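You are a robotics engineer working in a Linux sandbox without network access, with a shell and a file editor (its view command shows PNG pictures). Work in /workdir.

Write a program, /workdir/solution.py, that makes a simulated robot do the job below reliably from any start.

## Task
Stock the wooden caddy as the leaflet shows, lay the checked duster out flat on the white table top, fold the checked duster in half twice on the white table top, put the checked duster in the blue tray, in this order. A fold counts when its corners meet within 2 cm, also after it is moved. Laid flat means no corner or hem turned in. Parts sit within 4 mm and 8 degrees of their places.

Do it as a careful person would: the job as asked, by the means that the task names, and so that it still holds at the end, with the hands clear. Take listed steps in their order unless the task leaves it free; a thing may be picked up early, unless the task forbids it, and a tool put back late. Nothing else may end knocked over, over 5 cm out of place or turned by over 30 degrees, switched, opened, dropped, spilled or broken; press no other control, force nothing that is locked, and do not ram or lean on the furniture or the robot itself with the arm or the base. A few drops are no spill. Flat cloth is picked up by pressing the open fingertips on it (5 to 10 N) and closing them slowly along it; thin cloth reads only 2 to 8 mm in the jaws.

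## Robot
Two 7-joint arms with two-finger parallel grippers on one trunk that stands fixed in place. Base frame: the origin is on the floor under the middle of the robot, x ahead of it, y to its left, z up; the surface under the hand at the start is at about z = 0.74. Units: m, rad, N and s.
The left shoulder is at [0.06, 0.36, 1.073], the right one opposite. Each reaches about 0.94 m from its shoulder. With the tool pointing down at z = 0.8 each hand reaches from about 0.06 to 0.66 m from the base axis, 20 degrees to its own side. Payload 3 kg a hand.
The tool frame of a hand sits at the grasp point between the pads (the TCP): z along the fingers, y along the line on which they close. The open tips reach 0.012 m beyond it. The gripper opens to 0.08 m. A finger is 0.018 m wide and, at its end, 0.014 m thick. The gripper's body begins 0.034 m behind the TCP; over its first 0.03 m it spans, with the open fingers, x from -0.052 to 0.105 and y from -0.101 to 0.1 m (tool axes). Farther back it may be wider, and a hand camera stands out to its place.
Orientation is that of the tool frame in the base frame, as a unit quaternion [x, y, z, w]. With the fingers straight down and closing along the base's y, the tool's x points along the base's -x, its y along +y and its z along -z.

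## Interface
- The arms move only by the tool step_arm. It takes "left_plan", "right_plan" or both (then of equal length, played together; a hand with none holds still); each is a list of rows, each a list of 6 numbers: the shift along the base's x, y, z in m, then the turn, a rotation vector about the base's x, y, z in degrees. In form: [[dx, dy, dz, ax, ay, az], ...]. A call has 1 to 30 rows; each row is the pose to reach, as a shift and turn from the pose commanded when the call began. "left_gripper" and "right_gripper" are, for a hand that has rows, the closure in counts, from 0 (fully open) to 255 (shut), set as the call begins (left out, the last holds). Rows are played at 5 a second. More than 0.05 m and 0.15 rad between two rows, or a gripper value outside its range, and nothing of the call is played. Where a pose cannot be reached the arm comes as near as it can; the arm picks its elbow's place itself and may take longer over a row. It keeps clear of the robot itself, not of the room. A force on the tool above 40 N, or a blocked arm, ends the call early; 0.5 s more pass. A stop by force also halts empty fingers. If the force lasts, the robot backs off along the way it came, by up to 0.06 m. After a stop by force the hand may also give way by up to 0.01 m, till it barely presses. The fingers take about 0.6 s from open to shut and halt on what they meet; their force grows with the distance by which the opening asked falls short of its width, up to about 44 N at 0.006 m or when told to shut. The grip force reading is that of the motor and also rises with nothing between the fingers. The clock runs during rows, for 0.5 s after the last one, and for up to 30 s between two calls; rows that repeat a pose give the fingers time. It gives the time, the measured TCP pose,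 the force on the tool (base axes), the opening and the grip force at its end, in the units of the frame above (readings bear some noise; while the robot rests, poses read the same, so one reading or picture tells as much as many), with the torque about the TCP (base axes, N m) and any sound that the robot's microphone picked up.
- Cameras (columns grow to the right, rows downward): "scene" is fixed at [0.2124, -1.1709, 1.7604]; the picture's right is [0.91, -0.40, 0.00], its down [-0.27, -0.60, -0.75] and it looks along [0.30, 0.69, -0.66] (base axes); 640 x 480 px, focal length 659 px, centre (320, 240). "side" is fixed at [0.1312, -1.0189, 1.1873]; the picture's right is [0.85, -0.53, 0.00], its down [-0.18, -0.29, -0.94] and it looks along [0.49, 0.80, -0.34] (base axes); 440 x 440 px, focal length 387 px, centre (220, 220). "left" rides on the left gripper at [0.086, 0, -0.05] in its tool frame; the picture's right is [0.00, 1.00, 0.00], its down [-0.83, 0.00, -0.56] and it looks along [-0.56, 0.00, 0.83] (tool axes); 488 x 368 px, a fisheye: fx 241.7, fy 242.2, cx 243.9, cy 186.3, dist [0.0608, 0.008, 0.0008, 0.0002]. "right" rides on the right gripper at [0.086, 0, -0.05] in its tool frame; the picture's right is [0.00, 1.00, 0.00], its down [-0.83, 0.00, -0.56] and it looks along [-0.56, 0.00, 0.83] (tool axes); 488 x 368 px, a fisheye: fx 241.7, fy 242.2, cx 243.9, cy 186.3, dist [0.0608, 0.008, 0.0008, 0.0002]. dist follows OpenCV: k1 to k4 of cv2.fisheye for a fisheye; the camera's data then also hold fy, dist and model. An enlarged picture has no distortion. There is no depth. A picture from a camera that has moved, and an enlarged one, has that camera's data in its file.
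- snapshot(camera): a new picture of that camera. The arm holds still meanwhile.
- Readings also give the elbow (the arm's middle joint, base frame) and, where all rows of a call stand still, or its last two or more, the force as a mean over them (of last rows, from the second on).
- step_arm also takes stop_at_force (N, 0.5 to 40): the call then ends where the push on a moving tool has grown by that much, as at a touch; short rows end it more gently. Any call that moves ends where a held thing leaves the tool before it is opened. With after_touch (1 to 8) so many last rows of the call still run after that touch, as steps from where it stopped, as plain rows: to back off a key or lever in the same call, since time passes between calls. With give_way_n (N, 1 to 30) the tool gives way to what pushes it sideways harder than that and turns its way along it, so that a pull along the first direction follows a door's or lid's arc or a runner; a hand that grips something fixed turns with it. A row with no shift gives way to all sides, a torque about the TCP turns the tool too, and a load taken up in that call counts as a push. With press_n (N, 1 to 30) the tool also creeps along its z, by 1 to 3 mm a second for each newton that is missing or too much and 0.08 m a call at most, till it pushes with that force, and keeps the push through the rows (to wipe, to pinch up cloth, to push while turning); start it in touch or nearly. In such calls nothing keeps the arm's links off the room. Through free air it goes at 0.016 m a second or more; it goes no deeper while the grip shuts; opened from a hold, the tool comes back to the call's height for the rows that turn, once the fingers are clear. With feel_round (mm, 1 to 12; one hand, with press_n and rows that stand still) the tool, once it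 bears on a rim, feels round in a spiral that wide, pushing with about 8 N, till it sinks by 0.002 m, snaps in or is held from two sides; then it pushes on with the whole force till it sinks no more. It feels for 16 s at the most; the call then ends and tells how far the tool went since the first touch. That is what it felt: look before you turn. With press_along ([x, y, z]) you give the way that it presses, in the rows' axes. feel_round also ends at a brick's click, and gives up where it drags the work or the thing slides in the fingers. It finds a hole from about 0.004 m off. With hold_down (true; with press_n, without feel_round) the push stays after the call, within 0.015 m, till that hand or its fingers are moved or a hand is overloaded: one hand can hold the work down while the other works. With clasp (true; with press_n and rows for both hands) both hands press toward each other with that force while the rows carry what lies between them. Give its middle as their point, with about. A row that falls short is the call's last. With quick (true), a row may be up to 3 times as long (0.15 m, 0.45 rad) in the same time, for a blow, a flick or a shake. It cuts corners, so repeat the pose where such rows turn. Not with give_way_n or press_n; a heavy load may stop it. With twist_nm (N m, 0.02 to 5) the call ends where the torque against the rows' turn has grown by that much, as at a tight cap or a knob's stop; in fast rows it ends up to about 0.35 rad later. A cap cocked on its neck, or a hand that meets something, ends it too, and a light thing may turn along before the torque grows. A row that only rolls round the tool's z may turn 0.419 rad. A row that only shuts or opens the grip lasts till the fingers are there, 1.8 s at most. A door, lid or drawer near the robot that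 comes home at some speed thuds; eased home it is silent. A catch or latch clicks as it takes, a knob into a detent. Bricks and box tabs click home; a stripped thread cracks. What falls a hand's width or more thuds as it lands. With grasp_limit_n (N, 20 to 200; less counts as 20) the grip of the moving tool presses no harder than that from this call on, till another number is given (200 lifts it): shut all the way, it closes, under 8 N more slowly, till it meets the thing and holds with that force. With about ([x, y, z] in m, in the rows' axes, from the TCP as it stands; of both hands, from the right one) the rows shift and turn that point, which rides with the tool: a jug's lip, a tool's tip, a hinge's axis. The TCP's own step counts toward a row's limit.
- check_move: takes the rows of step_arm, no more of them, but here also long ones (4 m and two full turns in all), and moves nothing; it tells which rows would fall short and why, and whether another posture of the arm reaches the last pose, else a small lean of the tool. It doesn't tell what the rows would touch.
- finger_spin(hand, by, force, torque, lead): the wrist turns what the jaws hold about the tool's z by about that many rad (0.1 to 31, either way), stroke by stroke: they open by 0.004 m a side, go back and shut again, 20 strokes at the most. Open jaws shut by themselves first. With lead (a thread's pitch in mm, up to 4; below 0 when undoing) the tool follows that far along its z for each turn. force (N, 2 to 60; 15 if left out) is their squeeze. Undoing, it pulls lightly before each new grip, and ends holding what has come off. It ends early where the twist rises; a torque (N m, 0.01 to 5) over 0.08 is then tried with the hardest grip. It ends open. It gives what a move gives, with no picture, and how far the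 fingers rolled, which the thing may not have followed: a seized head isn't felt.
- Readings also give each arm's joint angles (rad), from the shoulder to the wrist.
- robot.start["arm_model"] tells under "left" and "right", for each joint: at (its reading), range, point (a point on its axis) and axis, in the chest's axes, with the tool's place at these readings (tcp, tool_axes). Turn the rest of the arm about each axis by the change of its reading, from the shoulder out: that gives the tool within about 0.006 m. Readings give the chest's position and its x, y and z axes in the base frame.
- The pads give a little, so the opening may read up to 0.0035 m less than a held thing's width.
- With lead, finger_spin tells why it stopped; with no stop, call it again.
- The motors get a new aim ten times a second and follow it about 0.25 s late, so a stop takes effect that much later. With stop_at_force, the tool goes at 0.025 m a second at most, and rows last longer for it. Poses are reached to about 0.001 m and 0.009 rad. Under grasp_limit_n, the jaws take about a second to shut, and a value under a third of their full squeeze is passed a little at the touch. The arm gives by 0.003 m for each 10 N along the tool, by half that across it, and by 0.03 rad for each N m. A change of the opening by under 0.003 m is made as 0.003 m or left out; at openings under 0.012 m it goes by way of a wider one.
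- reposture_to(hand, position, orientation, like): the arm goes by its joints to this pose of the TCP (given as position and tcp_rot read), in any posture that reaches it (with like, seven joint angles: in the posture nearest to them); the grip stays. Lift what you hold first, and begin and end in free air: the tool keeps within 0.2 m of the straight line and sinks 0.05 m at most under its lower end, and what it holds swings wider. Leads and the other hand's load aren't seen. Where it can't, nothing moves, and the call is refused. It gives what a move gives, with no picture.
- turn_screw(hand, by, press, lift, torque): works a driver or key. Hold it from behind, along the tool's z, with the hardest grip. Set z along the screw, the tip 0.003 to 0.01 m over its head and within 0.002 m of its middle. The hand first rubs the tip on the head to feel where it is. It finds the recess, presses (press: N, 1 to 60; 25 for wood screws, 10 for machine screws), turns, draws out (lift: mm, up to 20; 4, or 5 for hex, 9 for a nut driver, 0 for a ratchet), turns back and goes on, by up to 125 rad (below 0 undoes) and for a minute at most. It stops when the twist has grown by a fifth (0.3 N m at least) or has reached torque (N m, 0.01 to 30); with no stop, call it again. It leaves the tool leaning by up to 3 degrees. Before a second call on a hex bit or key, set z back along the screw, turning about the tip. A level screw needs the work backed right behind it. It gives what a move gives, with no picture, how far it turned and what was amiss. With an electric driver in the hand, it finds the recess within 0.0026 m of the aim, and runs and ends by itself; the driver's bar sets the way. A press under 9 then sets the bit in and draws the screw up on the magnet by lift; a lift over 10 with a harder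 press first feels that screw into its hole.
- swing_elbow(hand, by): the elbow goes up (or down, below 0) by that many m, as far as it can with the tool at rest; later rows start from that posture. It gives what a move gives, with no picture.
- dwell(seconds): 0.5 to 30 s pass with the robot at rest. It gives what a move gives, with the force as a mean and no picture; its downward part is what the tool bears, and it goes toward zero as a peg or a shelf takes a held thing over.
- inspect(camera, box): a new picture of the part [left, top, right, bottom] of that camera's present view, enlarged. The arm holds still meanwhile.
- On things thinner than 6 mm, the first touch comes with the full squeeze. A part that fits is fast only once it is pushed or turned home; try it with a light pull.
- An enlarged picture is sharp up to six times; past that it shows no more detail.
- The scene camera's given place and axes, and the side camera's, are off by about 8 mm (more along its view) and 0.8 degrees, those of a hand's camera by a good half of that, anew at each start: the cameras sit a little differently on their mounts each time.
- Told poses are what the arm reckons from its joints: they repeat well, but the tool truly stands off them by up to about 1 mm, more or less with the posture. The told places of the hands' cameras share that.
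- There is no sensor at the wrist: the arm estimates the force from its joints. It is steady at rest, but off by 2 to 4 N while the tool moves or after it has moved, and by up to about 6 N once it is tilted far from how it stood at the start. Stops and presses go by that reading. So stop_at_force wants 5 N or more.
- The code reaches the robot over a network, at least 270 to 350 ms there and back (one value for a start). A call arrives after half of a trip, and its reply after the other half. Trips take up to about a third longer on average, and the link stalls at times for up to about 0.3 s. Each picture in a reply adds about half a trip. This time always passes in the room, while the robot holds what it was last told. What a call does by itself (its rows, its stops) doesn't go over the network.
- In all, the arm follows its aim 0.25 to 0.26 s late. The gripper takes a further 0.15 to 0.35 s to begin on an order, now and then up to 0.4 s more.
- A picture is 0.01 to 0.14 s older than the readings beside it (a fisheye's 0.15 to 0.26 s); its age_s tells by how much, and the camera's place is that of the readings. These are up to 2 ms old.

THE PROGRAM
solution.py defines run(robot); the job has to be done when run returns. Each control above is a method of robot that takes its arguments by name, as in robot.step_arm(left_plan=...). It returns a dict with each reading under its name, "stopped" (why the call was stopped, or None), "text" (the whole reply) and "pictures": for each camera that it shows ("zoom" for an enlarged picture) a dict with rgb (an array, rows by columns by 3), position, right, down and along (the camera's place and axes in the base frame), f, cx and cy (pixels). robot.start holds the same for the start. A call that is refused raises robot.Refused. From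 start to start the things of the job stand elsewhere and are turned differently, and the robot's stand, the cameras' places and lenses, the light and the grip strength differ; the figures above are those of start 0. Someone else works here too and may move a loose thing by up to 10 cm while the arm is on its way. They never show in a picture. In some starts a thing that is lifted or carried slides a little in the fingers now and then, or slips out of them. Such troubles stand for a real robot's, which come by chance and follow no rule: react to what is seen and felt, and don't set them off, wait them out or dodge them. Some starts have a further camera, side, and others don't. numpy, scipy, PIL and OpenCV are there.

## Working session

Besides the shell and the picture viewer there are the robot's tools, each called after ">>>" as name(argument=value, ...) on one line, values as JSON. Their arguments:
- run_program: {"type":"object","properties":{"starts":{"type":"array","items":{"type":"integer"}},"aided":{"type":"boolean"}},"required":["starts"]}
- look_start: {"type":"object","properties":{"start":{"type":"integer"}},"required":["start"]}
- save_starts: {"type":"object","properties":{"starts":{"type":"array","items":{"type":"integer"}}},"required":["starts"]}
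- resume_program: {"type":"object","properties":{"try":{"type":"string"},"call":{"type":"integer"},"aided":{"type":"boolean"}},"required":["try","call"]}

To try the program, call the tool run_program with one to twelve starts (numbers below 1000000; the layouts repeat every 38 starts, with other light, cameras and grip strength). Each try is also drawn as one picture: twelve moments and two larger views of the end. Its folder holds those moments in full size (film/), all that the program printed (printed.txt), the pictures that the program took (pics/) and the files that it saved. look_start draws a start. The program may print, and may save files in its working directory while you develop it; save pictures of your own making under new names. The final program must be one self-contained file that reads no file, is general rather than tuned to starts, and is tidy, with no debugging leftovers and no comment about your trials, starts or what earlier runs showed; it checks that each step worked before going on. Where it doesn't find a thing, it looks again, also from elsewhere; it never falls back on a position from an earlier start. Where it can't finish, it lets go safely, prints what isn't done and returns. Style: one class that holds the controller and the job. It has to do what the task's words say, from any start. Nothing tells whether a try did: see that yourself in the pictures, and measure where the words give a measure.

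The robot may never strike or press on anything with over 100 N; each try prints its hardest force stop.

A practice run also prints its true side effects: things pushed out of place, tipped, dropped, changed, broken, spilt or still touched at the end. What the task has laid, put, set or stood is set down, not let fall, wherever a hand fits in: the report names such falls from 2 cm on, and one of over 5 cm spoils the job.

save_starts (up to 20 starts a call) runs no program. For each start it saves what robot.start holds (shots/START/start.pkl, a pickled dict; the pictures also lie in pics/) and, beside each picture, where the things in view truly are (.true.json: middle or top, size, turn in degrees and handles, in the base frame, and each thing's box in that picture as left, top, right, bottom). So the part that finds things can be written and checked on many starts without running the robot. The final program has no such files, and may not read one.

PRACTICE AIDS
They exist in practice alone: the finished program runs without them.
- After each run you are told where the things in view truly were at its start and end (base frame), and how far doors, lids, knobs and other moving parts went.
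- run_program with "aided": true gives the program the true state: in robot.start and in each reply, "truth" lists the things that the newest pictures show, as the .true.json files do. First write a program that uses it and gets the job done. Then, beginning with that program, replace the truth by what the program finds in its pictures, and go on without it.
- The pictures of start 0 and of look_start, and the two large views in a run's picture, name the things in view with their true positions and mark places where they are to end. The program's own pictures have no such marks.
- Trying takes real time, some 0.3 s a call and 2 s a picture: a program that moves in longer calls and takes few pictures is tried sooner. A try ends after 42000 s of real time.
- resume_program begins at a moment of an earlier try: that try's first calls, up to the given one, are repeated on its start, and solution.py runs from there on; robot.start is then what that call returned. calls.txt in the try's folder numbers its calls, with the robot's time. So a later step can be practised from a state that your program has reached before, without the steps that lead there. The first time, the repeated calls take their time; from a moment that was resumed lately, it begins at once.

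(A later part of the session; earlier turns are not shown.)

```bash
cd /workdir && cat src/j_fold.py
```

```text
    # ------------------------------------------------------------ folding

    @staticmethod
    def ridge_grip(left, right):
        """The hold and the grip of two hands that pinch up one ridge at two spots."""
        ahead = unit(leftward(right - left))
        return (np.array([*(left + right) / 2, bearing(ahead), PINCH_Z + 0.007]),
                {hand: np.array([0.0, SIDE[hand] * length(left - right) / 2, np.pi / 2]) for hand in HANDS})

    def see_edge(self, outline):
        """Correct the table's place by where the last view of the duster shows its near edge."""
        widths = to_local(self.table, self.duster)[1] + np.arange(-0.3, 0.3, 0.005)
        points = at_height(grid([-TABLE_HALF[0]], widths), 0.0)
        points = points[length(to_base(self.table, points[:, :2])[:, None] - outline).min(1) > 0.015]
        strokes = np.stack([points, points + [0, 0.001, 0]], 1)
        start = upright(at_height(self.table, TABLE_Z), self.table[2])
        pose, share = fit_edges(self.duster_view, strokes, start, [0.01, 0, 0, 0, 0, 0.01], (9, 5, 3))
        print("  edge", to_local(self.table, pose[:2, 3])[0], bearing(pose[:2, 0]) - self.table[2], share)  # dev
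        if share > 0.5:
            self.table = np.array([*pose[:2, 3], bearing(pose[:2, 0])])

    def see_sheet(self, half, facing=0.0, slack=0.015):
        """The duster's corners, anticlockwise from the far left one as one faces a yaw.

        It must be a neat sheet of these half sides, give or take slack.
        """
        for aside in (0.0, 0.4, -0.4):
            outline = self.see_duster(aside)
            self.see_edge(outline)
            corners = corners_of(outline, half)
            excess = length(corners - np.roll(corners, -1, 0)) - np.tile(2 * half, 2)
            print("  excess", excess * 1000)  # dev
            if np.abs(excess - 0.003).max() < slack:
                return np.roll(corners, 2 * ((corners[0] - corners[1]) @ heading(facing) < 0), 0)
        raise RuntimeError("its corners are not where they belong")

    def plan_shove(self, start, goal, half):
        """Plan to press on a sheet and slide it from one place to another, on a bow that keeps it off other things.

        One hand turns the folded duster; a larger sheet takes both.
        """
        turn, (along, across) = wrap(goal[2] - start[2]), np.maximum(half - 0.05, 0.085)
        shares = np.linspace(0, 1, 2 + int(abs(turn) / 0.2))[:, None]
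        bows = grid([0.0, -0.06, -0.12], [0.0, -0.06, 0.06, -0.12, 0.12, -0.2], [0.0])[:, None]
        ways = (start + shares * [*(goal - start)[:2], turn]
                + to_base([0, 0, self.table[2]], bows + [half[1], 0, 0]) * np.sqrt(shares - shares ** 2))
        room = self.free_room(to_base(ways[:, 1:, None], along_sides(rectangle(half))), 1).min((1, 2))
        pairs = [[(back * along, side * across, np.pi / 2) for side in (1, -1)]
                 for back in (-1, -0.6, -0.3, 0, 0.3) if abs(turn) < 0.4]
        pairs += [[(share * along, 0, 0), (-other * along, 0, 0)] for share, other in grid([1, 0.6], [1, 0.6])]
        grips = [dict(zip(HANDS, np.array(pair[::way]))) for pair in pairs for way in (1, -1)]
        if half.max() < DUSTER_HALF[1]:
            grips = [{hand: np.array([0, 0, yaw])} for yaw in (0.0, 0.7, -0.7) for hand in HANDS]
        options = []
        costs = length(bows[:, 0]) - 8 * room.clip(None, 0.03)
        for (rank, grip), (places, cost) in itertools.product(enumerate(grips), zip(ways, costs)):
            tracks = tracks_of(grip, np.c_[places, np.full(len(places), PINCH_Z + 0.009)])
            reaches = np.array([length(track[:, :2] - self.shoulder(hand)) for hand, track in tracks.items()])
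            strain = 4 * max(reaches.max() - 0.79, 0) + 12 * max(STEADY_REACH - reaches[:, 0].min(), 0)
            if len(grip) == 1 or (tracks["left"] - tracks["right"])[:, 1].mean() > 0:
                options.append((0.1 * rank + cost + strain, tracks))
        plans = (self.plan_pinches(tracks, FULL_OPEN, pressed=range(len(shares)))
                 for _, tracks in sorted(options, key=lambda option: option[0]))
        return next(filter(None, plans), None)

    def pat_down(self, half, pats, top):
        """Pat a sheet flat to the height top with the shut fingers. pats gives the spots for each corner."""
        corners = self.see_sheet(half, self.table[2], 0.02)
        for k, insets in pats.items():
            spots = corners[k] + insets @ unit(corners[[k ^ 1, 3 - k]] - corners[k])
            tracks = [np.array([[*spot, self.table[2] + turn, top + 0.032] for spot in spots])
                      for turn in np.arange(4) * np.pi / 4]
            with suppress(RuntimeError):
                plan = self.cheapest(self.plan_pinches({hand: track}, 0.0, pressed=())
                                     for hand in HANDS for track in tracks)
                (hand, way), = plan.items()
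                self.come_down(plan, 0.0)
                path = [shifted(pose, down * (top - tip_height(pose, 0.014)))
                        for pose in way["path"][1:-1] for down in (0.5, 1, 1, 0.2)]
                self.move({hand: path}, 0.005, exact=False, stop_at_force=8)
                print("  pat", k, self.readings["stopped"])  # dev
                self.withdraw(plan)
                self.set_jaws(plan, FULL_OPEN)

    def hook_places(self, corners):
        """The places on the table's edge at which the two hands take the near side of a sheet."""
        widths = to_local(self.table, corners[1:3])[:, 1] + [-HOOK_INSET, HOOK_INSET]
        return self.on_table([-TABLE_HALF[0]], widths, [0.0])

    def plan_hook(self, corners, stroke, tracks, draw=0.0):
        """Plan to hook up the near side of a sheet with a stroke, draw it out and follow tracks."""
        choices, shutting = {hand: [] for hand in HANDS}, np.linspace(*stroke[-2:], 5)
        for hand, place in zip(HANDS, self.hook_places(corners)):
            for yaw, lean in grid([-np.pi / 2, np.pi / 2], np.arange(-3, 4) * 0.2):
                slant = HOOK_TILT * heading(place[2]) + lean * heading(place[2] + yaw)
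                hook = [tool_pose(at_height(to_base(place, [depth, 0.0]), TABLE_Z + up), place[2] + yaw, slant)
                        for depth, up in (*stroke[:-2], *shutting, shutting[-1] - [draw, 0])]
                carry = [self.reaching(hand, row[[0, 1, 3]], row[2] + yaw, lean) for row in tracks[hand]]
                choices[hand].append((2 * abs(lean) + 4 * lean ** 2, hook + carry))
        return self.plan(choices, FULL_OPEN, 0.0, swings=(0.0, -0.5, 0.5, -1.0, 1.0, -1.4, 1.4))

    def plan_fold(self, corners, stagger=(0.0, 0.0)):
        """Plan to hook up a sheet's near hem at the table's edge and lay it over on the far one, off by stagger.

        First the hands draw the sheet taut and, if its far hem is hard to reach, a way off the table.
        """
        along, aside = (to_local(self.table, corners[::3]) - to_local(self.table, corners[1:3])).mean(0)
        excess = length(corners[::3] - [self.shoulder(hand) for hand in HANDS]).max() - FOLD_REACH
        draws = np.r_[max(excess, 0.02) + np.array([0.0, 0.04, 0.08, 1.0]), 0.02, 0.01, 0.0]
        for draw in dict.fromkeys(np.minimum(draws, 0.35 * along)):
            tracks = {}
            for hand, place, far in zip(HANDS, self.hook_places(corners), corners[::3]):
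                way = np.array([to_local(place, far)[0] - HOOK_DEPTH, aside]) + stagger
                arc = ((0, 0.04, 0.035), (0.5, 0.0, 0.5 * way[0] + 0.003), (0.75, 0.0, 0.25 * way[0] + 0.02),
                       (1, -0.02, 0.04), (1, 0.0, 0.01), (1, 0.035, 0.011), (1, 0.035, HOVER))
                tracks[hand] = np.array([[*to_base(place, share * way + [more - draw, 0.0]), place[2], PINCH_Z + up]
                                         for share, more, up in arc])
            plan = self.plan_hook(corners, FOLD_HOOK, tracks, draw)
            if plan:
                self.draw = draw  # dev
                return plan
        return None

    def fold_spot(self, half):
        """A place at which the hands can fold a sheet of these half sides, its near hem just over the edge."""
        middle, spots = max(to_local(self.table, self.work_spot(clear=0.36))[1], -0.15), {}
        for place in self.on_table([half[0] - OVERHANG - TABLE_HALF[0]], middle + SIDESTEPS, [0.0]):
            corners = to_base(place, rectangle(half))
            plan = self.free_room(along_sides(corners), 1).min() > 0.02 and self.plan_fold(corners)
            if plan:
                spots[self.cost_of(plan)] = place
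                if min(spots) < 1.6:
                    break
        if not spots:
            raise RuntimeError("there is no place at which the hands can fold it")
        return spots[min(spots)]

    def line_up(self, half, goal, turn=0.0):
        """Slide a sheet of these half sides till its near hem lies just over the table's edge. Gives its corners.

        turn tells about how far it has to be turned for that.
        """
        facing = goal[2] - turn
        for attempt in range(9):
            corners = self.see_sheet(half, facing)
            misses = to_local(goal, corners[1:3])[:, 0] + half[0]
            print("  overhangs", (OVERHANG - misses) * 1000)  # dev
            if np.abs(misses).max() < 0.002 + 0.0003 * attempt and length(corners.mean(0) - goal[:2]) < 0.015:
                return corners
            facing = bearing(leftward(corners[2] - corners[1]))
            start = to_base([*corners[1:3].mean(0), facing], [half[0], 0.0, facing])
            way = np.r_[(goal - start)[:2], wrap(goal[2] - start[2])]
            plans = (self.plan_shove(start, start + share * way, half) for share in (1.0, 0.5, 0.25))
            facing += self.slide(self.cheapest(itertools.islice(filter(None, plans), 1)), FULL_OPEN)
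            self.duster = goal[:2]
        raise RuntimeError("it would not lie along the table's edge")

    def drift(self, corners, drawn):
        """The pose by which a sheet's far end has strayed, as the hands see it, from where it was drawn to."""
        place = np.array([*corners[::3].mean(0), self.table[2]])
        spots = at_height(grid(np.arange(-0.09, 0.035, 0.006), np.arange(-0.19, 0.19, 0.006)), TABLE_Z + 0.004)
        before = np.clip(redness(sample(self.duster_view, to_base(place, spots))), 0, 0.6)
        layers = [(view, np.where(self.on_fittings(view), np.float32("nan"), np.clip(redness(view["image"]), 0, 0.6)))
                  for view in map(self.look, HANDS)]

        def likeness(places, _):
            now = [sample(view, to_base(places[:, None], spots), layer) for view, layer in layers]
            return np.nansum((np.array(now) - 0.2) * (before - np.nanmean(before)), 0)

        place[:2] += drawn
        offsets = np.linspace(-0.04, 0.04, 11)
        nearby = place + grid(offsets, offsets, np.linspace(-0.15, 0.15, 7))
        found, _ = best_place(likeness, nearby, 0.008, 0.0005, 0.16)
        marks = _  # dev
        print("  drift", to_local(place, found) * 1000, round(found[2] - place[2], 3), marks.mean() / np.nanvar(before))  # dev
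        return upright(at_height(found, 0.0), found[2]) @ np.linalg.inv(upright(at_height(place, 0.0), place[2]))

    def aim_fold(self, corners, plan, heed):
        """At the top of a fold, correct the rest of its plan by where the sheet's far end now lies.

        A side that has come closer than it was drawn has that much more cloth in the jaws, so its hand stops short.
        """
        drawn, ahead = np.diff(plan["left"]["path"], axis=0)[SHUT, :2, 3], heading(self.table[2])
        drift, fars = self.drift(corners, drawn), at_height(corners[::3] + drawn, 0.0)
        extras = (self.hook_places(corners)[:, :2] - corners[1:3] + (fars - transform(drift, fars))[:, :2]) @ ahead
        print("  drift extras", extras * 1000 - 7.5)  # dev
        for way, extra in zip(plan.values(), heed * np.clip(extras - 0.011, 0.0, 0.03)):
            path = list(drift @ way["path"])
            landing = [shifted(pose, 0.0, -extra * ahead) for pose in path[APEX + 1:-2]]
            way["path"] = [*path[:APEX], shifted(path[APEX], -extra), *landing, *path[-2:]]

    def take_hem(self, half, goal, planner, thickness):
        """Line a sheet up at a goal, lift its near hem with the outer fingers and shut the jaws on that thickness.

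        planner gives the plan for the sheet's corners. Returns both.
        """
        for attempt, farther in enumerate((0.0, 0.002, 0.004, 0.002)):
            corners = self.line_up(half, to_base(goal, [-farther, 0.0, goal[2]]), 0.7)
            plan = self.cheapest([planner(corners)])
            self.take_up(plan)
            self.note_fold("start", plan)  # dev
            self.follow(plan, 0, 2, 0.015, opening=FULL_OPEN)
            self.follow(plan, 2, HOOKED + 1, 0.004)
            for k, opening in enumerate(np.linspace(FULL_OPEN, 0.0, 5)[1:], HOOKED + 1):
                self.follow(plan, k, k + 1, 0.003, opening=opening, grasp_limit_n=200)
            self.nudge(dict.fromkeys(plan, (*0.008 * heading(goal[2]), 0.012)), 0.005, settle=1)
            self.note_fold("shut", plan)  # dev
            spare = min(map(self.opening, HANDS)) - thickness
            taken = spare > 0 if thickness < FOURFOLD else spare > -0.00017 * attempt and self.lifts_all(corners, plan)
            if taken:
                return corners, plan
            print("Trouble hook missed")  # dev
            self.follow(plan, SHUT, SHUT + 1, 0.005)
            self.set_jaws(plan, 0.03)
            self.nudge(dict.fromkeys(plan, -0.035 * heading(self.table[2])), exact=False)
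            self.withdraw(plan)
        raise RuntimeError("its hem could not be taken")

    def lifts_all(self, corners, plan):
        """Raise a hem a little, as planned, and see that no layer stays on the table. Else it is lowered again."""
        self.follow(plan, RAISED, RAISED + 2, 0.012)
        patch = grid(np.arange(0.002, 0.024, 0.003), np.arange(-0.021, 0.022, 0.003))
        spots = at_height(to_base(self.hook_places(corners)[:, None], patch), TABLE_Z + 0.002)
        red = np.array([reddish(sample(self.look(hand), spots)) for hand in HANDS])
        print("X left", np.nansum(red, 2).round(2).tolist(), np.isfinite(red).mean(2).round(2).tolist())  # dev
        if np.nansum(red - 0.25, (0, 2)).max() <= 0:
            return True
        self.follow(plan, RAISED, RAISED + 1, 0.008)
        return False

    def leave_hem(self, plan):
        """Open the jaws and draw the lower fingers out from under a hem, as the end of a plan has it."""
        self.note_fold("over", plan)  # dev
        self.set_jaws(plan, 0.03)
        self.follow(plan, -2, -1, 0.01, exact=False)
        self.withdraw(plan)

    def fold(self, fold):
        """Fold the duster in half across its length."""
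        half, thickness, stagger, heed = fold
        goal = self.fold_spot(half)
        corners, plan = self.take_hem(half, goal, lambda seen: self.plan_fold(seen, stagger), thickness)
        self.folded = True
        self.follow(plan, DRAWN, DRAWN + 1, 0.01)
        self.note_fold("drawn", plan)  # dev
        self.follow(plan, RAISED, APEX + 1, 0.012)
        self.aim_fold(corners, plan, heed)
        self.note_fold("apex", plan)  # dev
        self.follow(plan, APEX, -2, 0.012, exact=False)
        self.duster = np.mean([self.aim[hand][:2, 3] for hand in HANDS], 0) - 0.4 * half[0] * heading(goal[2])
        self.leave_hem(plan)

    def check_folds(self, facing, top, slack):
        """The corners of the twice folded duster, whose four own corners lie at the far left as one faces a yaw.

        Where those meet, its outline is no larger than a quarter, and the top layer's corner lies close to its tip.
        """
        corners = self.see_sheet(QUARTER_HALF, facing, 0.0095 + slack)
        tip = [*corners[0], bearing(corners[1] - corners[0])]
        likeness = corner_likeness(self.duster_view, tip, top, 0.0135 + slack)
        print("  weave", likeness, likeness)  # dev
        if likeness < 0.88 - 10 * slack:
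            raise RuntimeError("its corners do not meet")
        return corners

    # ------------------------------------------------------------ the tray

    def plan_drag(self, goal):
        """Plan to take the tray by one of its walls and draw it to a place."""
        start, self.tray = self.tray, None
        rows = np.array([[*place, TABLE_Z + TRAY_HEIGHT - 0.008]
                         for place in (start, (*goal[:2], start[2] + wrap(2 * (goal[2] - start[2])) / 2))])
        plans = [self.plan_pinches(tracks_of({hand: np.array([*heading(way) * (TRAY_HALF - 0.002), way + np.pi / 2])},
                                             rows), 0.04, pressed=())
                 for hand in HANDS for way in np.arange(0, 4, 1 + within(start, TRAY_HALF, self.duster)) * np.pi / 2]
        self.tray = start
        return self.cheapest(plans)

    def see_tray(self):
        """Find the tray anew, from close by or, failing that, over the whole table."""
        view = self.look_at(self.tray, 0.36, slant=0.15)
        if not (view is not None and self.find_tray([view]) or self.find_tray(self.survey())):
            raise RuntimeError("the tray was not found")

    def drag_tray(self, goal):
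        """Draw the tray over the table to a place, and see that it stands there."""
        for _ in range(4):
            if length(self.tray[:2] - goal[:2]) < 0.015 and abs(wrap(2 * (self.tray[2] - goal[2]))) < 0.2:
                return
            plan = self.plan_drag(goal)
            if self.take_hold(plan, 0.04):
                self.follow(plan, 2, 3, 0.02)
                self.tray = goal
            self.let_go(plan, 0.04)
            self.see_tray()
        raise RuntimeError("the tray would not go to its place")

    def plan_stow(self, corners, tray):
        """Plan to hook up the folded duster by its hems, carry it hanging and trail it out in a tray."""
        places, yaw = self.hook_places(corners), self.table[2]
        start, end = places.mean(0), [*tray[:2], yaw + wrap(2 * (tray[2] - yaw)) / 2]
        rows = [[*to_base(place, [ahead, 0.0, place[2]]), PINCH_Z + up] for place, ahead, up in (
            (start, 0.03, 0.04), (start, 0.058, 0.06), (start, 0.09, 0.12), (start, 0.11, 0.19), (end, 0.11, 0.19),
            (end, 0.11, 0.155), (end, 0.005, 0.048), (end, -0.045, 0.015), (end, -0.08, 0.016), (end, -0.08, HOVER))]
        grip = {hand: np.r_[to_local(start, place), 0.0] for hand, place in zip(HANDS, places)}
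        now, self.tray = self.tray, tray
        plan = self.plan_hook(corners, STOW_HOOK, tracks_of(grip, np.array(rows)))
        self.tray = now
        return plan

    def stow_spots(self):
        """Places side by side for the folded duster and the tray, at which the hands can put the one in the other."""
        middle = to_local(self.table, self.work_spot(0.12, 0.28))[1]
        for along in middle + SIDESTEPS:
            place = self.on_table([QUARTER_HALF[0] - STOW_OVERHANG - TABLE_HALF[0]], [along], [0.0])[0]
            corners = to_base(place, rectangle(QUARTER_HALF))
            room = min(side_gap(thing, along_sides(corners)).min() for thing in self.caddy_obstacles(None))
            for tray in self.on_table([TRAY_HALF[0] + 0.01 - TABLE_HALF[0]], [along - 0.25], [0.0, -0.15]):
                if room > 0.02 and self.plan_stow(corners, tray):
                    return place, tray
        raise RuntimeError("the hands cannot reach into the tray")

    def stow(self):
        """Turn the folded duster's hems to the table's edge, draw the tray up beside it and put it in."""
        goal, tray = self.stow_spots()
        self.line_up(QUARTER_HALF, goal, np.pi)
        self.drag_tray(tray)
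        print("READY")  # dev
        _, plan = self.take_hem(QUARTER_HALF, goal, lambda seen: self.plan_stow(seen, self.tray), FOURFOLD)
        self.follow(plan, RAISED + 2, RAISED + 4, 0.012)
        self.note_fold("hang", plan)  # dev
        self.follow(plan, RAISED + 4, RAISED + 5, 0.02, settle=5)
        self.check_hold(plan)
        self.follow(plan, RAISED + 5, -2, 0.012)
        self.duster = self.tray[:2]
        self.leave_hem(plan)
```

```bash
cd /workdir && cat src/k_run.py && ls runs/124_start335 | head -20 && grep -n -E "there|belong" runs/124_start335/log.txt | cut -c1-250 | head
```

```text
    # ------------------------------------------------------------ the job

    def stock_caddy(self):
        """Seat all the parts, in the leaflet's order."""
        self.get_bearings()
        for step in STOCK:
            try:
                self.stock_part(step)
            except RuntimeError as trouble:
                raise RuntimeError(f"the {step.colour} {step.shape.name}: {trouble}") from trouble
        self.steps_done = 1

    def put_duster_away(self):
        """Draw the tray aside, lay the duster flat, fold it twice and stow it. After a mishap all is done anew."""
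        for slack in 0.001 * np.arange(6):
            self.drag_tray(self.on_table([-0.15], [-0.54], [0.0])[0])
            self.lay_flat(anew=slack > 0.0015)
            self.reseat_pots()
            self.steps_done = 2
            print("STAGE flat")  # dev
            try:
                self.pat_down(DUSTER_HALF, dict.fromkeys(range(4), CORNER_PATS), TABLE_Z + 0.0025)
                self.fold(FIRST_FOLD)
                self.pat_down(FOLDED_HALF[::-1], {1: CREASE_PATS, 0: CORNER_PATS, 2: CREASE_PATS, 3: CORNER_PATS},
                              TABLE_Z + 0.004)
                self.fold(SECOND_FOLD)
                self.pat_down(QUARTER_HALF, {0: CORNER_PATS}, TABLE_Z + 0.005)
                self.check_folds(self.table[2], TABLE_Z + 0.005, slack + 0.0015)
                self.stow()
                self.pat_down(QUARTER_HALF, {2: CORNER_PATS}, TABLE_Z + TRAY_FLOOR + 0.005)
                corners = self.check_folds(self.table[2] + np.pi, TABLE_Z + TRAY_FLOOR + 0.005, slack)
                if not within(self.tray, TRAY_HALF + 0.005, corners).all():
                    raise RuntimeError("it does not lie in the tray")
                print("STAGE stowed", spread(TC(self)) if self.truth else 0)  # dev
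                self.steps_done = 4
                return
            except RuntimeError as trouble:
                print(f"Trouble with the duster: {trouble}")
                self.steps_done = 1
                self.put_down()
        raise RuntimeError("it would not stay folded")

    def tidy_duster(self):
        """Put the duster away in the tray, and draw that back to where it stood."""
        self.duster, self.heap = self.duster if self.heap else self.work_spot(), []
        self.see_tray()
        home = self.tray
        self.home = home  # dev
        try:
            self.put_duster_away()
        finally:
            self.drag_tray(home)
        print("STAGE home", spread(TC(self)) if self.truth else 0)  # dev

    def work(self):
        """Do the job, or tell what is not done and let go safely. The hands end clear of the work."""
        try:
            self.stock_caddy()
            self.tidy_duster()
            if len(self.seated) < len(STOCK):
                print(f"Not done: {STEPS[0]} (a pot no longer sits in its place)")
        except (RuntimeError, InterruptedError) as trouble:
            print(f"Not done: {', '.join(STEPS[self.steps_done:])} ({trouble})")
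            self.put_down()
        for hand in HANDS:
            with suppress(RuntimeError, InterruptedError):
                self.park(hand)
calls.txt
dust01.pkl
dust02.pkl
dust03.pkl
dust04.pkl
dust05.pkl
dust06.pkl
dust07.pkl
dust08.pkl
dust09.pkl
dust10.pkl
dust11.pkl
dust12.pkl
dust13.pkl
dust14.pkl
dust15.pkl
dust16.pkl
dust17.pkl
dust18.pkl
dust19.pkl
783:Trouble with the duster: no hand can get there
1172:Trouble with the duster: no hand can get there
1635:Trouble with the duster: its corners are not where they belong
```

```bash
cd /workdir && sed -n 745,785p runs/124_start335/log.txt | cut -c1-220; echo ......; sed -n 1150,1173p runs/124_start335/log.txt | cut -c1-220; echo ......; sed -n 1575,1636p runs/124_start335/log.txt | cut -c1-220
```

```text
#577 1266.7/1770 step  l n9 p[0.5995, -0.0275, 0.7545] f[-1.8, -0.6, -1.2] w0.0797  stop_at_force stopped in row 9 (left hand): the force on the tool changed by as much as was asked; the commanded pose now lies on the ro
#578 1269.2/1778 step  r n9 p[0.5762, -0.2401, 0.756] f[-1.0, 0.0, 2.0] w0.08  stop_at_force stopped in row 8 (right hand): the force on the tool changed by as much as was asked; the commanded pose now lies on the row's 
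#579 1270.6/1782 step  l n3 p[0.5997, -0.0276, 0.7542] f[-2.4, 0.0, 1.3] w0.0797 r n3 p[0.5762, -0.2401, 0.7559] f[-1.4, 0.1, 4.4] w0.08  stop_at_force 
  MOVED checked duster [0.589, -0.139, 0.742] [0.573, -0.118, 0.742] None None tilt None
#580 1277.5/1806 step  l n30 p[0.4957, -0.0366, 0.7542] f[1.8, 0.5, 1.5] w0.0797 r n30 p[0.6404, -0.1942, 0.7558] f[-0.1, -1.9, 5.4] w0.08  stop_at_force 
  MOVED checked duster [0.573, -0.118, 0.742] [0.485, -0.049, 0.742] None None tilt None
#581 1284.3/1828 step  l n30 p[0.3741, -0.0327, 0.7542] f[0.9, 0.8, 1.3] w0.0797 r n30 p[0.5845, -0.0681, 0.7559] f[0.8, -0.6, 3.2] w0.08  stop_at_force 
  MOVED checked duster [0.485, -0.049, 0.742] [0.466, -0.034, 0.742] None None tilt None
#582 1286.3/1834 step  l n6 p[0.3545, -0.0268, 0.7542] f[2.6, -0.4, 2.1] w0.0797 r n6 p[0.5669, -0.0449, 0.7558] f[0.8, -0.9, 4.6] w0.08  stop_at_force 
#583 1287.8/1837 step  l n3 p[0.354, -0.0269, 0.7611] f[0.1, 0.9, -2.6] w0.0797 r n3 p[0.5663, -0.045, 0.7631] f[-0.3, 0.7, -1.5] w0.08  
#584 1289.6/1838 step  l n5 p[0.3289, -0.0245, 0.8417] f[0.2, -1.0, -2.6] w0.0797 r n5 p[0.5911, -0.0474, 0.8428] f[-1.1, 0.7, -0.5] w0.08  
#585 1291.5/1839 step  l n4 p[0.3389, 0.0552, 0.8616] f[0.1, -0.6, -2.7] w0.0797 r n4 p[0.5543, -0.1181, 0.863] f[-0.4, 0.5, -0.3] w0.08  
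#586 1295.1/1841 repo  l n0 p[0.3861, 0.4097, 1.0402] f[-0.5, 0.0, -2.2] w0.0797 dq 0.01 
#587 1297.5/1843 repo  r n0 p[0.463, -0.0355, 1.1431] f[-1.0, 1.3, 0.6] w0.08 dq 0.11 
#588 1297.5/1844 snap right  
#589 1297.5/1844 insp right  
  DUSTER 16 [[0.314, 0.074], [0.627, 0.053], [0.63, 0.055], [0.32, 0.082]] adj [314.   4. 311.  10.] 0.753 0.51
  edge 4.6186616108680446e-05 0.0005984173863047698 1.0
  excess [7.8344 2.0715 5.0878 5.6021]
  overhangs [6.9417 6.341 ]
#590 1303.1/1848 repo  l n0 p[0.4397, 0.0513, 0.8433] f[-0.6, 0.7, -1.8] w0.0797 dq 0.04 
#591 1306.0/1850 repo  r n0 p[0.3324, -0.5466, 1.0401] f[0.5, 0.7, -0.8] w0.08 dq 0.01 
#592 1308.9/1852 repo  r n0 p[0.4251, -0.1179, 0.843] f[1.1, 0.5, -0.8] w0.08 dq 0.02 
#593 1311.0/1853 step  l n6 p[0.4394, 0.0515, 0.7637] f[-0.4, -0.7, -3.1] w0.0797 r n6 p[0.4251, -0.118, 0.7626] f[0.2, 0.7, 0.0] w0.08  
#594 1313.4/1858 step  l n9 p[0.4396, 0.0512, 0.7568] f[-0.2, -0.3, -1.9] w0.0797  stop_at_force stopped in row 8 (left hand): the force on the tool changed by as much as was asked; the commanded pose now lies on the row
#595 1315.9/1865 step  r n9 p[0.4253, -0.1177, 0.7546] f[0.1, 0.0, 1.6] w0.08  stop_at_force stopped in row 8 (right hand): the force on the tool changed by as much as was asked; the commanded pose now lies on the row's 
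#596 1317.3/1869 step  l n3 p[0.4397, 0.0512, 0.7565] f[-0.5, -0.3, 1.2] w0.0797 r n3 p[0.4254, -0.1176, 0.7544] f[-0.3, -0.6, 5.1] w0.08  stop_at_force 
#597 1318.4/1872 step  l n1 p[0.4362, 0.0519, 0.7564] f[0.6, -0.9, 2.5] w0.0797 r n1 p[0.4211, -0.1178, 0.7544] f[1.4, 0.4, 4.1] w0.0797  stop_at_force 
#598 1319.8/1876 step  l n3 p[0.4353, 0.0517, 0.7634] f[0.3, 0.0, -3.5] w0.0797 r n3 p[0.4205, -0.1179, 0.7615] f[0.0, -0.1, -0.5] w0.08  
#599 1321.7/1877 step  l n5 p[0.4377, 0.0766, 0.8435] f[-0.3, -0.2, -2.3] w0.0797 r n5 p[0.4182, -0.1433, 0.8413] f[0.2, 1.4, -1.7] w0.08  
#600 1324.7/1879 repo  l n0 p[0.386, 0.4095, 1.04] f[0.4, 0.3, -1.6] w0.0797 dq 0.00 
#601 1328.0/1881 repo  r n0 p[0.463, -0.0362, 1.1424] f[-0.2, 1.2, -1.2] w0.08 dq 0.01 
#602 1328.0/1881 snap right  
#603 1328.0/1882 insp right  
  DUSTER 17 [[0.31, 0.074], [0.624, 0.053], [0.627, 0.055], [0.316, 0.082]] adj [315.   4. 312.  10.] 0.753 0.52
  edge -0.00010566795723206475 -0.0001549246438330848 1.0
  excess [7.8194 2.7498 5.4147 5.6093]
  overhangs [11.3148 10.1506]
Trouble with the duster: no hand can get there
#604 1328.0/1887 snap right  
#605 1328.0/1888 insp right  
......
  DUSTER 32 [[0.316, 0.078], [0.627, 0.057], [0.629, 0.056], [0.316, 0.081]] adj [312.   2. 314.   6.] 0.749 0.51
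  edge -3.242666421123918e-05 0.00034352610909646475 1.0
  excess [8.6998 2.2607 2.5156 0.0567]
  overhangs [6.9632 7.8164]
#873 2067.8/3128 repo  l n0 p[0.4395, 0.0518, 0.8431] f[-1.8, -0.1, -1.8] w0.08 dq 0.03 
#874 2070.5/3130 repo  r n0 p[0.332, -0.5461, 1.04] f[0.2, 0.0, 1.0] w0.0797 dq 0.01 
#875 2073.4/3132 repo  r n0 p[0.4239, -0.1174, 0.8429] f[-0.8, -1.6, 0.8] w0.0797 dq 0.03 
#876 2075.4/3134 step  l n6 p[0.4388, 0.0517, 0.7627] f[-0.3, -0.4, -1.9] w0.08 r n6 p[0.4233, -0.1173, 0.763] f[-1.7, -0.7, 1.3] w0.0797  
#877 2077.9/3139 step  l n9 p[0.4395, 0.0514, 0.7566] f[-1.3, -1.1, -1.4] w0.08  stop_at_force stopped in row 8 (left hand): the force on the tool changed by as much as was asked; the commanded pose now lies on the row's
#878 2080.5/3146 step  r n9 p[0.4241, -0.117, 0.7548] f[-1.7, -0.6, 2.3] w0.0797  stop_at_force stopped in row 9 (right hand): the force on the tool changed by as much as was asked; the commanded pose now lies on the row
#879 2081.9/3151 step  l n3 p[0.4396, 0.0513, 0.7563] f[-1.3, -0.1, 2.2] w0.08 r n3 p[0.4242, -0.1169, 0.7545] f[-2.2, -0.6, 5.9] w0.0797  stop_at_force 
#880 2082.9/3154 step  l n1 p[0.4363, 0.0521, 0.7562] f[0.2, -1.2, 3.6] w0.08 r n1 p[0.4209, -0.1172, 0.7545] f[0.5, 0.8, 5.5] w0.0797  stop_at_force 
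#881 2084.4/3157 step  l n3 p[0.4354, 0.0521, 0.7635] f[-1.6, -0.2, -3.2] w0.08 r n3 p[0.4206, -0.1176, 0.7616] f[-0.9, 0.5, -0.3] w0.0797  
#882 2086.2/3158 step  l n5 p[0.4381, 0.0772, 0.8444] f[-0.9, -1.2, -2.4] w0.08 r n5 p[0.4183, -0.1427, 0.8418] f[-1.0, 0.6, -0.3] w0.0797  
#883 2089.3/3160 repo  l n0 p[0.3862, 0.4098, 1.0408] f[-0.4, -1.1, -2.3] w0.08 dq 0.00 
#884 2092.6/3162 repo  r n0 p[0.4633, -0.0356, 1.1427] f[-1.7, 1.1, -0.1] w0.0797 dq 0.02 
#885 2092.6/3163 snap right  
#886 2092.6/3164 insp right  
  DUSTER 33 [[0.313, 0.079], [0.625, 0.057], [0.626, 0.057], [0.313, 0.081]] adj [313.   1. 314.   5.] 0.748 0.51
  edge -0.00024795438014831635 -0.00013347113234832286 1.0
  excess [8.8818 2.9882 3.4143 0.5926]
  overhangs [ 9.7952 10.6242]
Trouble with the duster: no hand can get there
#887 2092.6/3168 snap right  
......
  P start [[-5, 3, 7], [-8, -3, 5], [307, 1, 4], [308, 0, 1]] l [ 13. -15.  56.] w80.0 r [  12. -185.   55.] w79.7 draw 60
#1180 2889.4/4370 step  l n5 p[0.3358, 0.0592, 0.7555] f[-1.1, -1.1, -0.7] w0.08 r n5 p[0.3208, -0.11, 0.7553] f[1.5, 0.2, 0.3] w0.0797  
#1181 2892.7/4376 step  l n12 p[0.3569, 0.0575, 0.765] f[-0.1, -0.4, -2.4] w0.08 r n12 p[0.3421, -0.1118, 0.7644] f[0.5, -0.3, 0.6] w0.0797  
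#1182 2894.1/4379 step  l n3 p[0.3492, 0.0578, 0.7645] f[-1.2, -2.0, -2.3] w0.0601 r n3 p[0.3342, -0.1108, 0.7636] f[0.3, -0.1, 1.0] w0.0598  
#1183 2895.5/4383 step  l n3 p[0.3407, 0.0587, 0.7631] f[-0.1, -2.2, -2.8] w0.04 r n3 p[0.3267, -0.1104, 0.7627] f[0.2, 0.6, 0.2] w0.0397  
#1184 2897.0/4386 step  l n3 p[0.3339, 0.0593, 0.7621] f[0.0, -2.9, -2.0] w0.0201 r n3 p[0.3184, -0.1098, 0.7617] f[0.9, 0.8, 0.6] w0.0198  
#1185 2898.4/4391 step  l n3 p[0.3258, 0.0602, 0.7616] f[-0.9, -1.6, 0.2] w0.0034 r n3 p[0.3113, -0.1087, 0.7614] f[1.6, 0.9, 1.4] w0.0028  
#1186 2900.1/4395 step  l n4 p[0.3341, 0.0592, 0.7735] f[-2.5, -1.1, -2.9] w0.0028 r n4 p[0.3191, -0.1099, 0.773] f[0.6, 0.7, -0.4] w0.0028  
#1187 2900.1/4397 insp left  
#1188 2900.1/4399 insp right  
  P shut [[11, 1, 36], [12, -2, 34], [301, 2, 4], [302, 1, 1]] l [ 13. -15.  19.] w2.8 r [  12. -185.   19.] w2.8 draw 60
  MOVED checked duster [0.46, -0.034, 0.744] [0.395, -0.027, 0.742] None None tilt None
#1189 2903.3/4406 step  l n7 p[0.2656, 0.0655, 0.761] f[-2.2, -2.5, -2.1] w0.0028 r n7 p[0.2509, -0.1043, 0.7613] f[1.9, 1.1, 0.2] w0.0028  
  MOVED checked duster [0.395, -0.027, 0.742] [0.437, -0.031, 0.786] None None tilt None
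#1190 2907.7/4420 step  l n17 p[0.4072, 0.0527, 0.9027] f[-0.8, -2.2, -3.4] w0.0028 r n17 p[0.3927, -0.1168, 0.9027] f[0.2, 0.9, 0.4] w0.0028  
#1191 2907.7/4421 snap left  
#1192 2907.7/4423 snap right  
  drift [-10.6856   4.048 ] 0.019 1.7711928
  drift extras [14.567  11.1449]
  P apex [[87, 2, 165], [86, -1, 164], [236, 6, 4], [237, 5, 1]] l [ 86. -16. 149.] w2.8 r [  86. -186.  149.] w2.8 draw 60
  MOVED checked duster [0.436, -0.031, 0.785] [0.48, -0.035, 0.746] None None tilt None
#1193 2915.7/4449 step  l n21 p[0.5365, 0.0432, 0.7664] f[-2.7, -0.8, 5.5] w0.0031 r n21 p[0.5276, -0.1254, 0.7662] f[-1.5, 0.9, 5.7] w0.0031  
#1194 2915.7/4450 insp left  
#1195 2915.7/4452 insp right  
  P over [[216, 3, 29], [215, 0, 28], [237, 5, 5], [237, 4, 1]] l [216. -14.  12.] w3.1 r [ 221. -183.   12.] w3.1 draw 60
#1196 2919.6/4460 step  l n1 p[0.5369, 0.0432, 0.7679] f[-1.9, -0.9, -1.1] w0.0298 r n1 p[0.528, -0.1248, 0.768] f[0.0, 0.3, -0.2] w0.0298  
#1197 2921.2/4465 step  l n4 p[0.5749, 0.0408, 0.7646] f[-1.5, -2.8, -2.2] w0.0298 r n4 p[0.5635, -0.1286, 0.7646] f[-0.2, 1.2, 0.2] w0.0298  
#1198 2923.2/4467 step  l n5 p[0.5754, 0.0663, 0.8448] f[-0.7, -1.9, -1.4] w0.0298 r n5 p[0.5626, -0.1538, 0.8446] f[-0.9, 1.5, -0.4] w0.0298  
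#1199 2926.4/4469 repo  l n0 p[0.3862, 0.4092, 1.0398] f[-1.2, -1.7, -1.9] w0.0298 dq 0.01 
#1200 2929.7/4471 repo  r n0 p[0.4718, -0.0361, 1.1422] f[-1.0, 0.6, -0.3] w0.0298 dq 0.23 
#1201 2929.7/4471 snap right  
#1202 2929.7/4472 insp right  
  DUSTER 50 [[0.56, 0.06], [0.559, 0.056], [0.563, 0.06], [0.559, 0.061]] adj [6. 6. 4. 2.] 0.771 0.25
  edge 0.0 -1.3877787807814457e-17 0.0
  excess [  4.3001  -2.3386 -11.0265   9.5009]
#1203 2933.7/4474 repo  r n0 p[0.539, 0.0366, 0.8567] f[-0.3, 1.5, 0.7] w0.0298 dq 0.01 
#1204 2936.3/4476 step  r n6 p[0.5393, 0.0367, 0.7767] f[1.2, 0.8, 0.6] w0.0  
#1205 2943.1/4487 step  r n30 p[0.5602, 0.0559, 0.7576] f[0.0, 1.5, 1.1] w0.0  stop_at_force 
#1206 2945.0/4490 step  r n5 p[0.5598, 0.0557, 0.7727] f[0.6, 1.2, -0.6] w0.0  stop_at_force 
  pat 0 None
#1207 2946.6/4491 step  r n4 p[0.56, 0.0553, 0.8522] f[-0.2, 1.0, -0.2] w0.0  
#1208 2948.2/4491 step  r n1 p[0.5602, 0.0555, 0.8524] f[-0.6, 1.1, 0.1] w0.0797  
#1209 2950.4/4493 repo  r n0 p[0.4837, -0.0357, 1.1419] f[0.2, 1.2, 0.2] w0.0797 dq 0.02 
#1210 2950.4/4493 snap right  
#1211 2950.4/4494 insp right  
  DUSTER 51 [[0.56, 0.061], [0.559, 0.057], [0.563, 0.061], [0.559, 0.062]] adj [6. 6. 4. 2.] 0.771 0.25
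  edge 0.0 -1.3877787807814457e-17 0.0
  excess [  4.6479  -2.2221 -10.9048   9.688 ]
#1212 2953.4/4495 repo  r n0 p[0.4838, -0.0348, 1.1427] f[-0.6, 1.6, -0.1] w0.0797 dq 0.03 
#1213 2953.4/4496 snap right  
#1214 2953.4/4497 insp right  
  DUSTER 52 [[0.56, 0.061], [0.559, 0.057], [0.563, 0.061], [0.559, 0.062]] adj [6. 6. 4. 2.] 0.771 0.25
  edge 0.0002761299310019423 0.00025145569251899813 0.4722222222222222
  excess [  4.5554  -2.2845 -10.9566  10.6181]
#1215 2956.9/4499 repo  r n0 p[0.4837, -0.0363, 1.1425] f[-0.3, 2.1, 0.7] w0.0797 dq 0.03 
#1216 2956.9/4499 snap right  
#1217 2956.9/4500 insp right  
  DUSTER 53 [[0.56, 0.061], [0.559, 0.057], [0.563, 0.061], [0.559, 0.062]] adj [6. 6. 4. 2.] 0.771 0.25
  edge 0.0002849523590161034 -0.0008796738889519373 0.4722222222222222
  excess [  4.7259  -1.812  -11.6438   7.9319]
Trouble with the duster: its corners are not where they belong
#1218 2960.0/4502 repo  r n0 p[0.4841, -0.037, 1.1423] f[-0.7, 0.8, 0.4] w0.0797 dq 0.00 
```

```bash
cd /workdir && ls tools dev && cat dev/hook.py | head -150
```

```text
dev:
base.py
c1.py
c10.py
c11.py
c12.py
c13.py
c14.py
c15.py
c16.py
c17.py
c18.py
c19.py
c2.py
c20.py
c21.py
c22.py
c23.py
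c3.py
c4.py
c5.py
c6.py
c7.py
c8.py
c9.py
cam.py
d1.py
d2.py
d3.py
d4.py
e1.py
e10.py
e11.py
e12.py
e2.py
e3.py
e4.py
e5.py
e6.py
e7.py
e8.py
e9.py
f1.py
f2.py
f3.py
f4.py
f5.py
f6.py
f7.py
g0.py
g1.py
g2.py
g3.py
g4.py
h.py
hook.py
i1.py
i2.py
kin.py
p1.py
p2.py
p3.py
p4.py
r0.py
r1.py
r2.py
r3.py
r4.py
s1.py
states.py

tools:
brief.sh
build.sh
chain.py
chk.py
choose.py
ck.py
ck2.py
ck3.py
ck4.py
ck5.py
ck6.py
close.sh
corn.py
corn2.py
curl.py
curl2.py
dry.py
dry2.py
dust.py
ed.py
edge.py
expo.py
f1.py
f2.py
f2stat.py
feas.py
feas2.py
feas3.py
feas4.py
feas5.py
feas6.py
feas7.py
final.sh
fing.py
fs.py
hem.py
hem2.py
hist.py
ks.py
last.sh
layouts.py
lg.sh
lib.py
ly.py
map.py
mis.py
mis2.py
mont.py
ol.py
one.sh
outl.py
pr.py
pr2.py
pz.py
ridge.py
seq.py
show.py
sl.py
sp.py
spikes.py
spikes2.py
spot.py
spread.py
sq.py
st.py
stages.py
stand.py
states.py
stiff.py
strays.py
stw.py
stw2.py
sub.py
t.py
t10.py
t11.py
t12.py
t154.py
t163.py
t175.py
t4.py
t5.py
tab.py
tc.py
tc1.py
tc2.py
truth.py
use.sh
white.py
why.py
wv.py
zm.py
zs.py
import sys, time, pickle, traceback
def setup(robot):
    sys.stdout=open('log.txt','w',buffering=1); np.set_printoptions(precision=4,suppress=True,linewidth=200)
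    job=Job(robot); job.t0=time.time(); job.ncall=0; job.truth={}
    order=job.order
    def logged(control,**a):
        try: r=order(control,**a); job.ncall+=1
        except RuntimeError as e: print('Trouble REFUSED',e,a.get('hand'),np.round(a.get('like',0),3)); raise
        for t in r.get('truth') or []:
            o=job.truth.get(t['name']); job.truth[t['name']]=t
            if o and 'centre' in t and 'tape' not in t['name'] and length(np.subtract(o['centre'],t['centre']))>0.012 and max(o['centre'][2],t['centre'][2])<(0.8 if 'leaf' not in t['name'] else 2): print('  MOVED',t['name'],o['centre'],t['centre'],o.get('yaw'),t.get('yaw'),'tilt',t.get('tilt'))
        if r.get('truth'): job.truths=r['truth']
        H=[h for h in HANDS if h+'_plan' in a or a.get('hand')==h]
        print('#%d %.1f/%.0f'%(job.ncall,job.readings['t'],time.time()-job.t0),control[:4],a.get('camera',''),*[f"{h[0]} n{len(a.get(h+'_plan',[]))} p{job.readings[h+'_position']} f{job.readings[h+'_contact_force']} w{job.opening(h)}" for h in H],
              'dq %.2f'%np.abs(job.joints(a['hand'])-a['like']).max() if 'like' in a else '',*[k for k in a if k in('press_n','stop_at_force','feel_round')],r.get('stopped') or '')
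        return r
    job.order=logged
    def note_held(view,held,step):
        c=transform(view['tool']@held,[0,0,step.shape.height/2]); T=[t for t in getattr(job,'truths',[]) if step.shape.name in t['name'] and step.colour in t['name']]
        if T:
            t=min(T,key=lambda t:length(t['centre']-c)); d=(t['centre']-c)@(view['tool']@held)[:3,:3]
            if length(d)>0.003 or t['tilt']>3:
                print('  SLID',d*1000,t['tilt']); job.saved.setdefault('slid',[]).append((view,held,step[0],step[1][0],t))
    def note_trouble(step):
        job.order('snapshot',camera='scene')
        print('  TRUTH',[(t['centre'],t['tilt']) for t in getattr(job,'truths',[]) if step.shape.name in t['name'] and step.colour in t['name']])
    def note_stray(views,step,spot):
        T=[t for t in getattr(job,'truths',[]) if step.shape.name in t['name'] and step.colour in t['name']]
        print('  STRAY TRUTH',[(t['centre'],t['tilt']) for t in T]); job.nstray=getattr(job,'nstray',0)+1
        dump('stray%d'%job.nstray,dict(views=views,step=STOCK.index(step),spot=spot,truth=T,state=state(job),wide=getattr(job,'wide',None)))
    spots=job.stray_spots
    def stray_spots(views,colour): job.wide=views; return spots(views,colour)
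    job.stray_spots=stray_spots
    def note_duster(views,outline):
        job.ndust=getattr(job,'ndust',0)+1; d=job.truth.get('checked duster')
        if d: D=np.array(d['own_corners']); print('  DUSTER',job.ndust,D[:,:2].tolist(),'adj',np.round(length(D-np.roll(D,-1,0))*1000),d['top_z'],d['lies_open'])
        dump('dust%02d'%job.ndust,dict(views=[{k:v for k,v in w.items() if k!='whole'} for w in views],outline=outline,truth=d,state=state(job),call=job.ncall))
    def note_fold(tag,plan):
        if not job.truth or tag=='drawn': return
        for h in HANDS if tag in('shut','over') else ['right'] if tag=='drawn' else []: job.order('inspect',camera=h,box=[144,130,344,330])
        if tag=='end': return
        F=np.array([*to_base(job.table,[-TABLE_HALF[0],0]),job.table[2]]); D=TC(job); X=np.c_[to_local(F,D),D[:,2]-TABLE_Z]*1000
        if tag=='start': job.corder=np.lexsort((-X[:,1],X[:,0]>100)); job.cmid=X[:,1].mean()
        print('  P',tag,np.round(X[job.corder]-[0,job.cmid,0]).astype(int).tolist(),*['%s %s w%.1f'%(h[0],np.round(np.r_[to_local(F,job.pose(h)[:3,3]),job.pose(h)[2,3]-PINCH_Z]*1000-[0,job.cmid,0]),job.opening(h)*1000) for h in HANDS],'draw %d'%(1000*job.draw))
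    job.note_fold=note_fold; job.span,job.press=0.07,10; job.rounds=10
    job.note_duster=note_duster; job.note_hang=job.note_action=lambda:None
    job.note_stray=note_stray; job.note_held=note_held; job.note_trouble=note_trouble
    return job
def pack(x):
    if isinstance(x,dict): return {k:(v.astype(np.float16) if k in('image','whole') else pack(v)) for k,v in x.items()}
    if isinstance(x,(list,tuple)): return [pack(v) for v in x]
    return x
def dump(name,x): pickle.dump(pack(x),open(name+'.pkl','wb'))
def state(j):
    d={k:getattr(j,k,None) for k in ('table','tray','leaflet','caddy','heap','duster','home','mount','gains','rest','arms')}
    d['loose']=[(p.colour,p.shape.name,p.spot,p.axis) for p in j.loose]; d['seated']=[STOCK.index(p) for p in j.seated]; return d
def restore(j,d):
    SH={s.name:s for s in (SPOOL,POT,ROLL)}
    for k,v in d.items(): setattr(j,k,v)
    j.loose=[Part(c,SH[n],np.array(s),np.array(a)) for c,n,s,a in d['loose']]; j.seated=[STOCK[i] for i in d['seated']]
def resume(robot):
    import base64
    st=robot.start
    if 'left_position' not in st: st=dict(st,**robot.dwell(seconds=0.5))
    S=pickle.loads(base64.b64decode(STATES)); key=min(S,key=lambda k:np.abs(np.r_[st['left_position'],st['right_position']]-k).sum())
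    Job.arm_model=lambda s,h:S[key]['arms'][h]
    class R:
        start=st
        def __getattr__(s,k): return getattr(robot,k)
    job=setup(R()); restore(job,S[key]); return job
def duster(job,cam='scene'):
    job.order('snapshot',camera=cam); d=job.truth['checked duster']; print('   duster',d['own_corners'],d['top_z'],d['lies_open']); return np.array(d['own_corners'])
def spread(C): return length(C[:,None]-C).max()
def layers(job,yaw,tag):
    job.order('snapshot',camera='scene'); d=job.truth['checked duster']; D=np.array(d['own_corners']); R=np.c_[to_local([*D.mean(0)[:2],yaw],D),D[:,2]-D[:,2].mean()]
    print('  L',tag,np.round(R*1000).astype(int).tolist(),'adj',np.round(length(D-np.roll(D,-1,0))*1000),'max %.0f'%(1000*spread(D)),d['top_z'],d['lies_open']); return D
def watch(job,zoom=None):
    order=job.order
    def watched(control,**a):
        r=order(control,**a)
        if control=='step_arm':
            l,q=job.pose('left')[:3,3],job.pose('right')[:3,3]
            if zoom:
                for h in HANDS: order('inspect',camera=h,box=zoom)
            else: order('snapshot',camera='scene')
            d=job.truth['checked duster']; D=np.array(d['own_corners'])
            print('  W%d'%job.ncall,np.round(np.c_[to_local([*(l+q)[:2]/2,bearing(-leftward((l-q)[:2]))],D),D[:,2]-l[2]]*1000).astype(int).tolist(),d['top_z'],'z%.3f'%l[2],[job.opening(h) for h in HANDS])
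        return r
    job.order=watched
def shot(job,size=0.25,cams=('scene',)):
    c=np.mean([job.pose(h)[:3,3] for h in HANDS if job.pose(h)[2,3]<1.0 or job.opening(h)<0.02] or [at_height(job.duster,0.8)],0)-[0,0,0.05]
    for cam in cams:
        if cam not in job.saved: job.saved[cam]=job.look(cam)
        v=job.saved[cam]; half=size*v['focal'][0]/length(c-v['frame'][:3,3])
        Job.order(job,'inspect',camera=cam,box=np.round(np.clip(project(v,c)+[[-half],[half]],0,v['image'].shape[1::-1])).astype(int).ravel().tolist())
def film(job,size=0.22,cams=('scene',)):
    order=job.order
    def filmed(control,**a):
        r=order(control,**a)
        if control=='step_arm': shot(job,size,cams)
        return r
    job.order=filmed
def TC(job): return np.array(job.truth['checked duster']['own_corners'])
def ACW(job):
    D=TC(job)[:,:2]; return D if leftward(D[1]-D[0])@(D[2]-D[1])>0 else D[::-1]
def close(job,p,yaw,h=0.2,slant=0.8,r=0.1):
    v=job.look_at(np.array(p[:2]),h,slant=slant,yaw=yaw)
    if v is not None: job.enlarge(v,at_height(p[:2],TABLE_Z),r)
```

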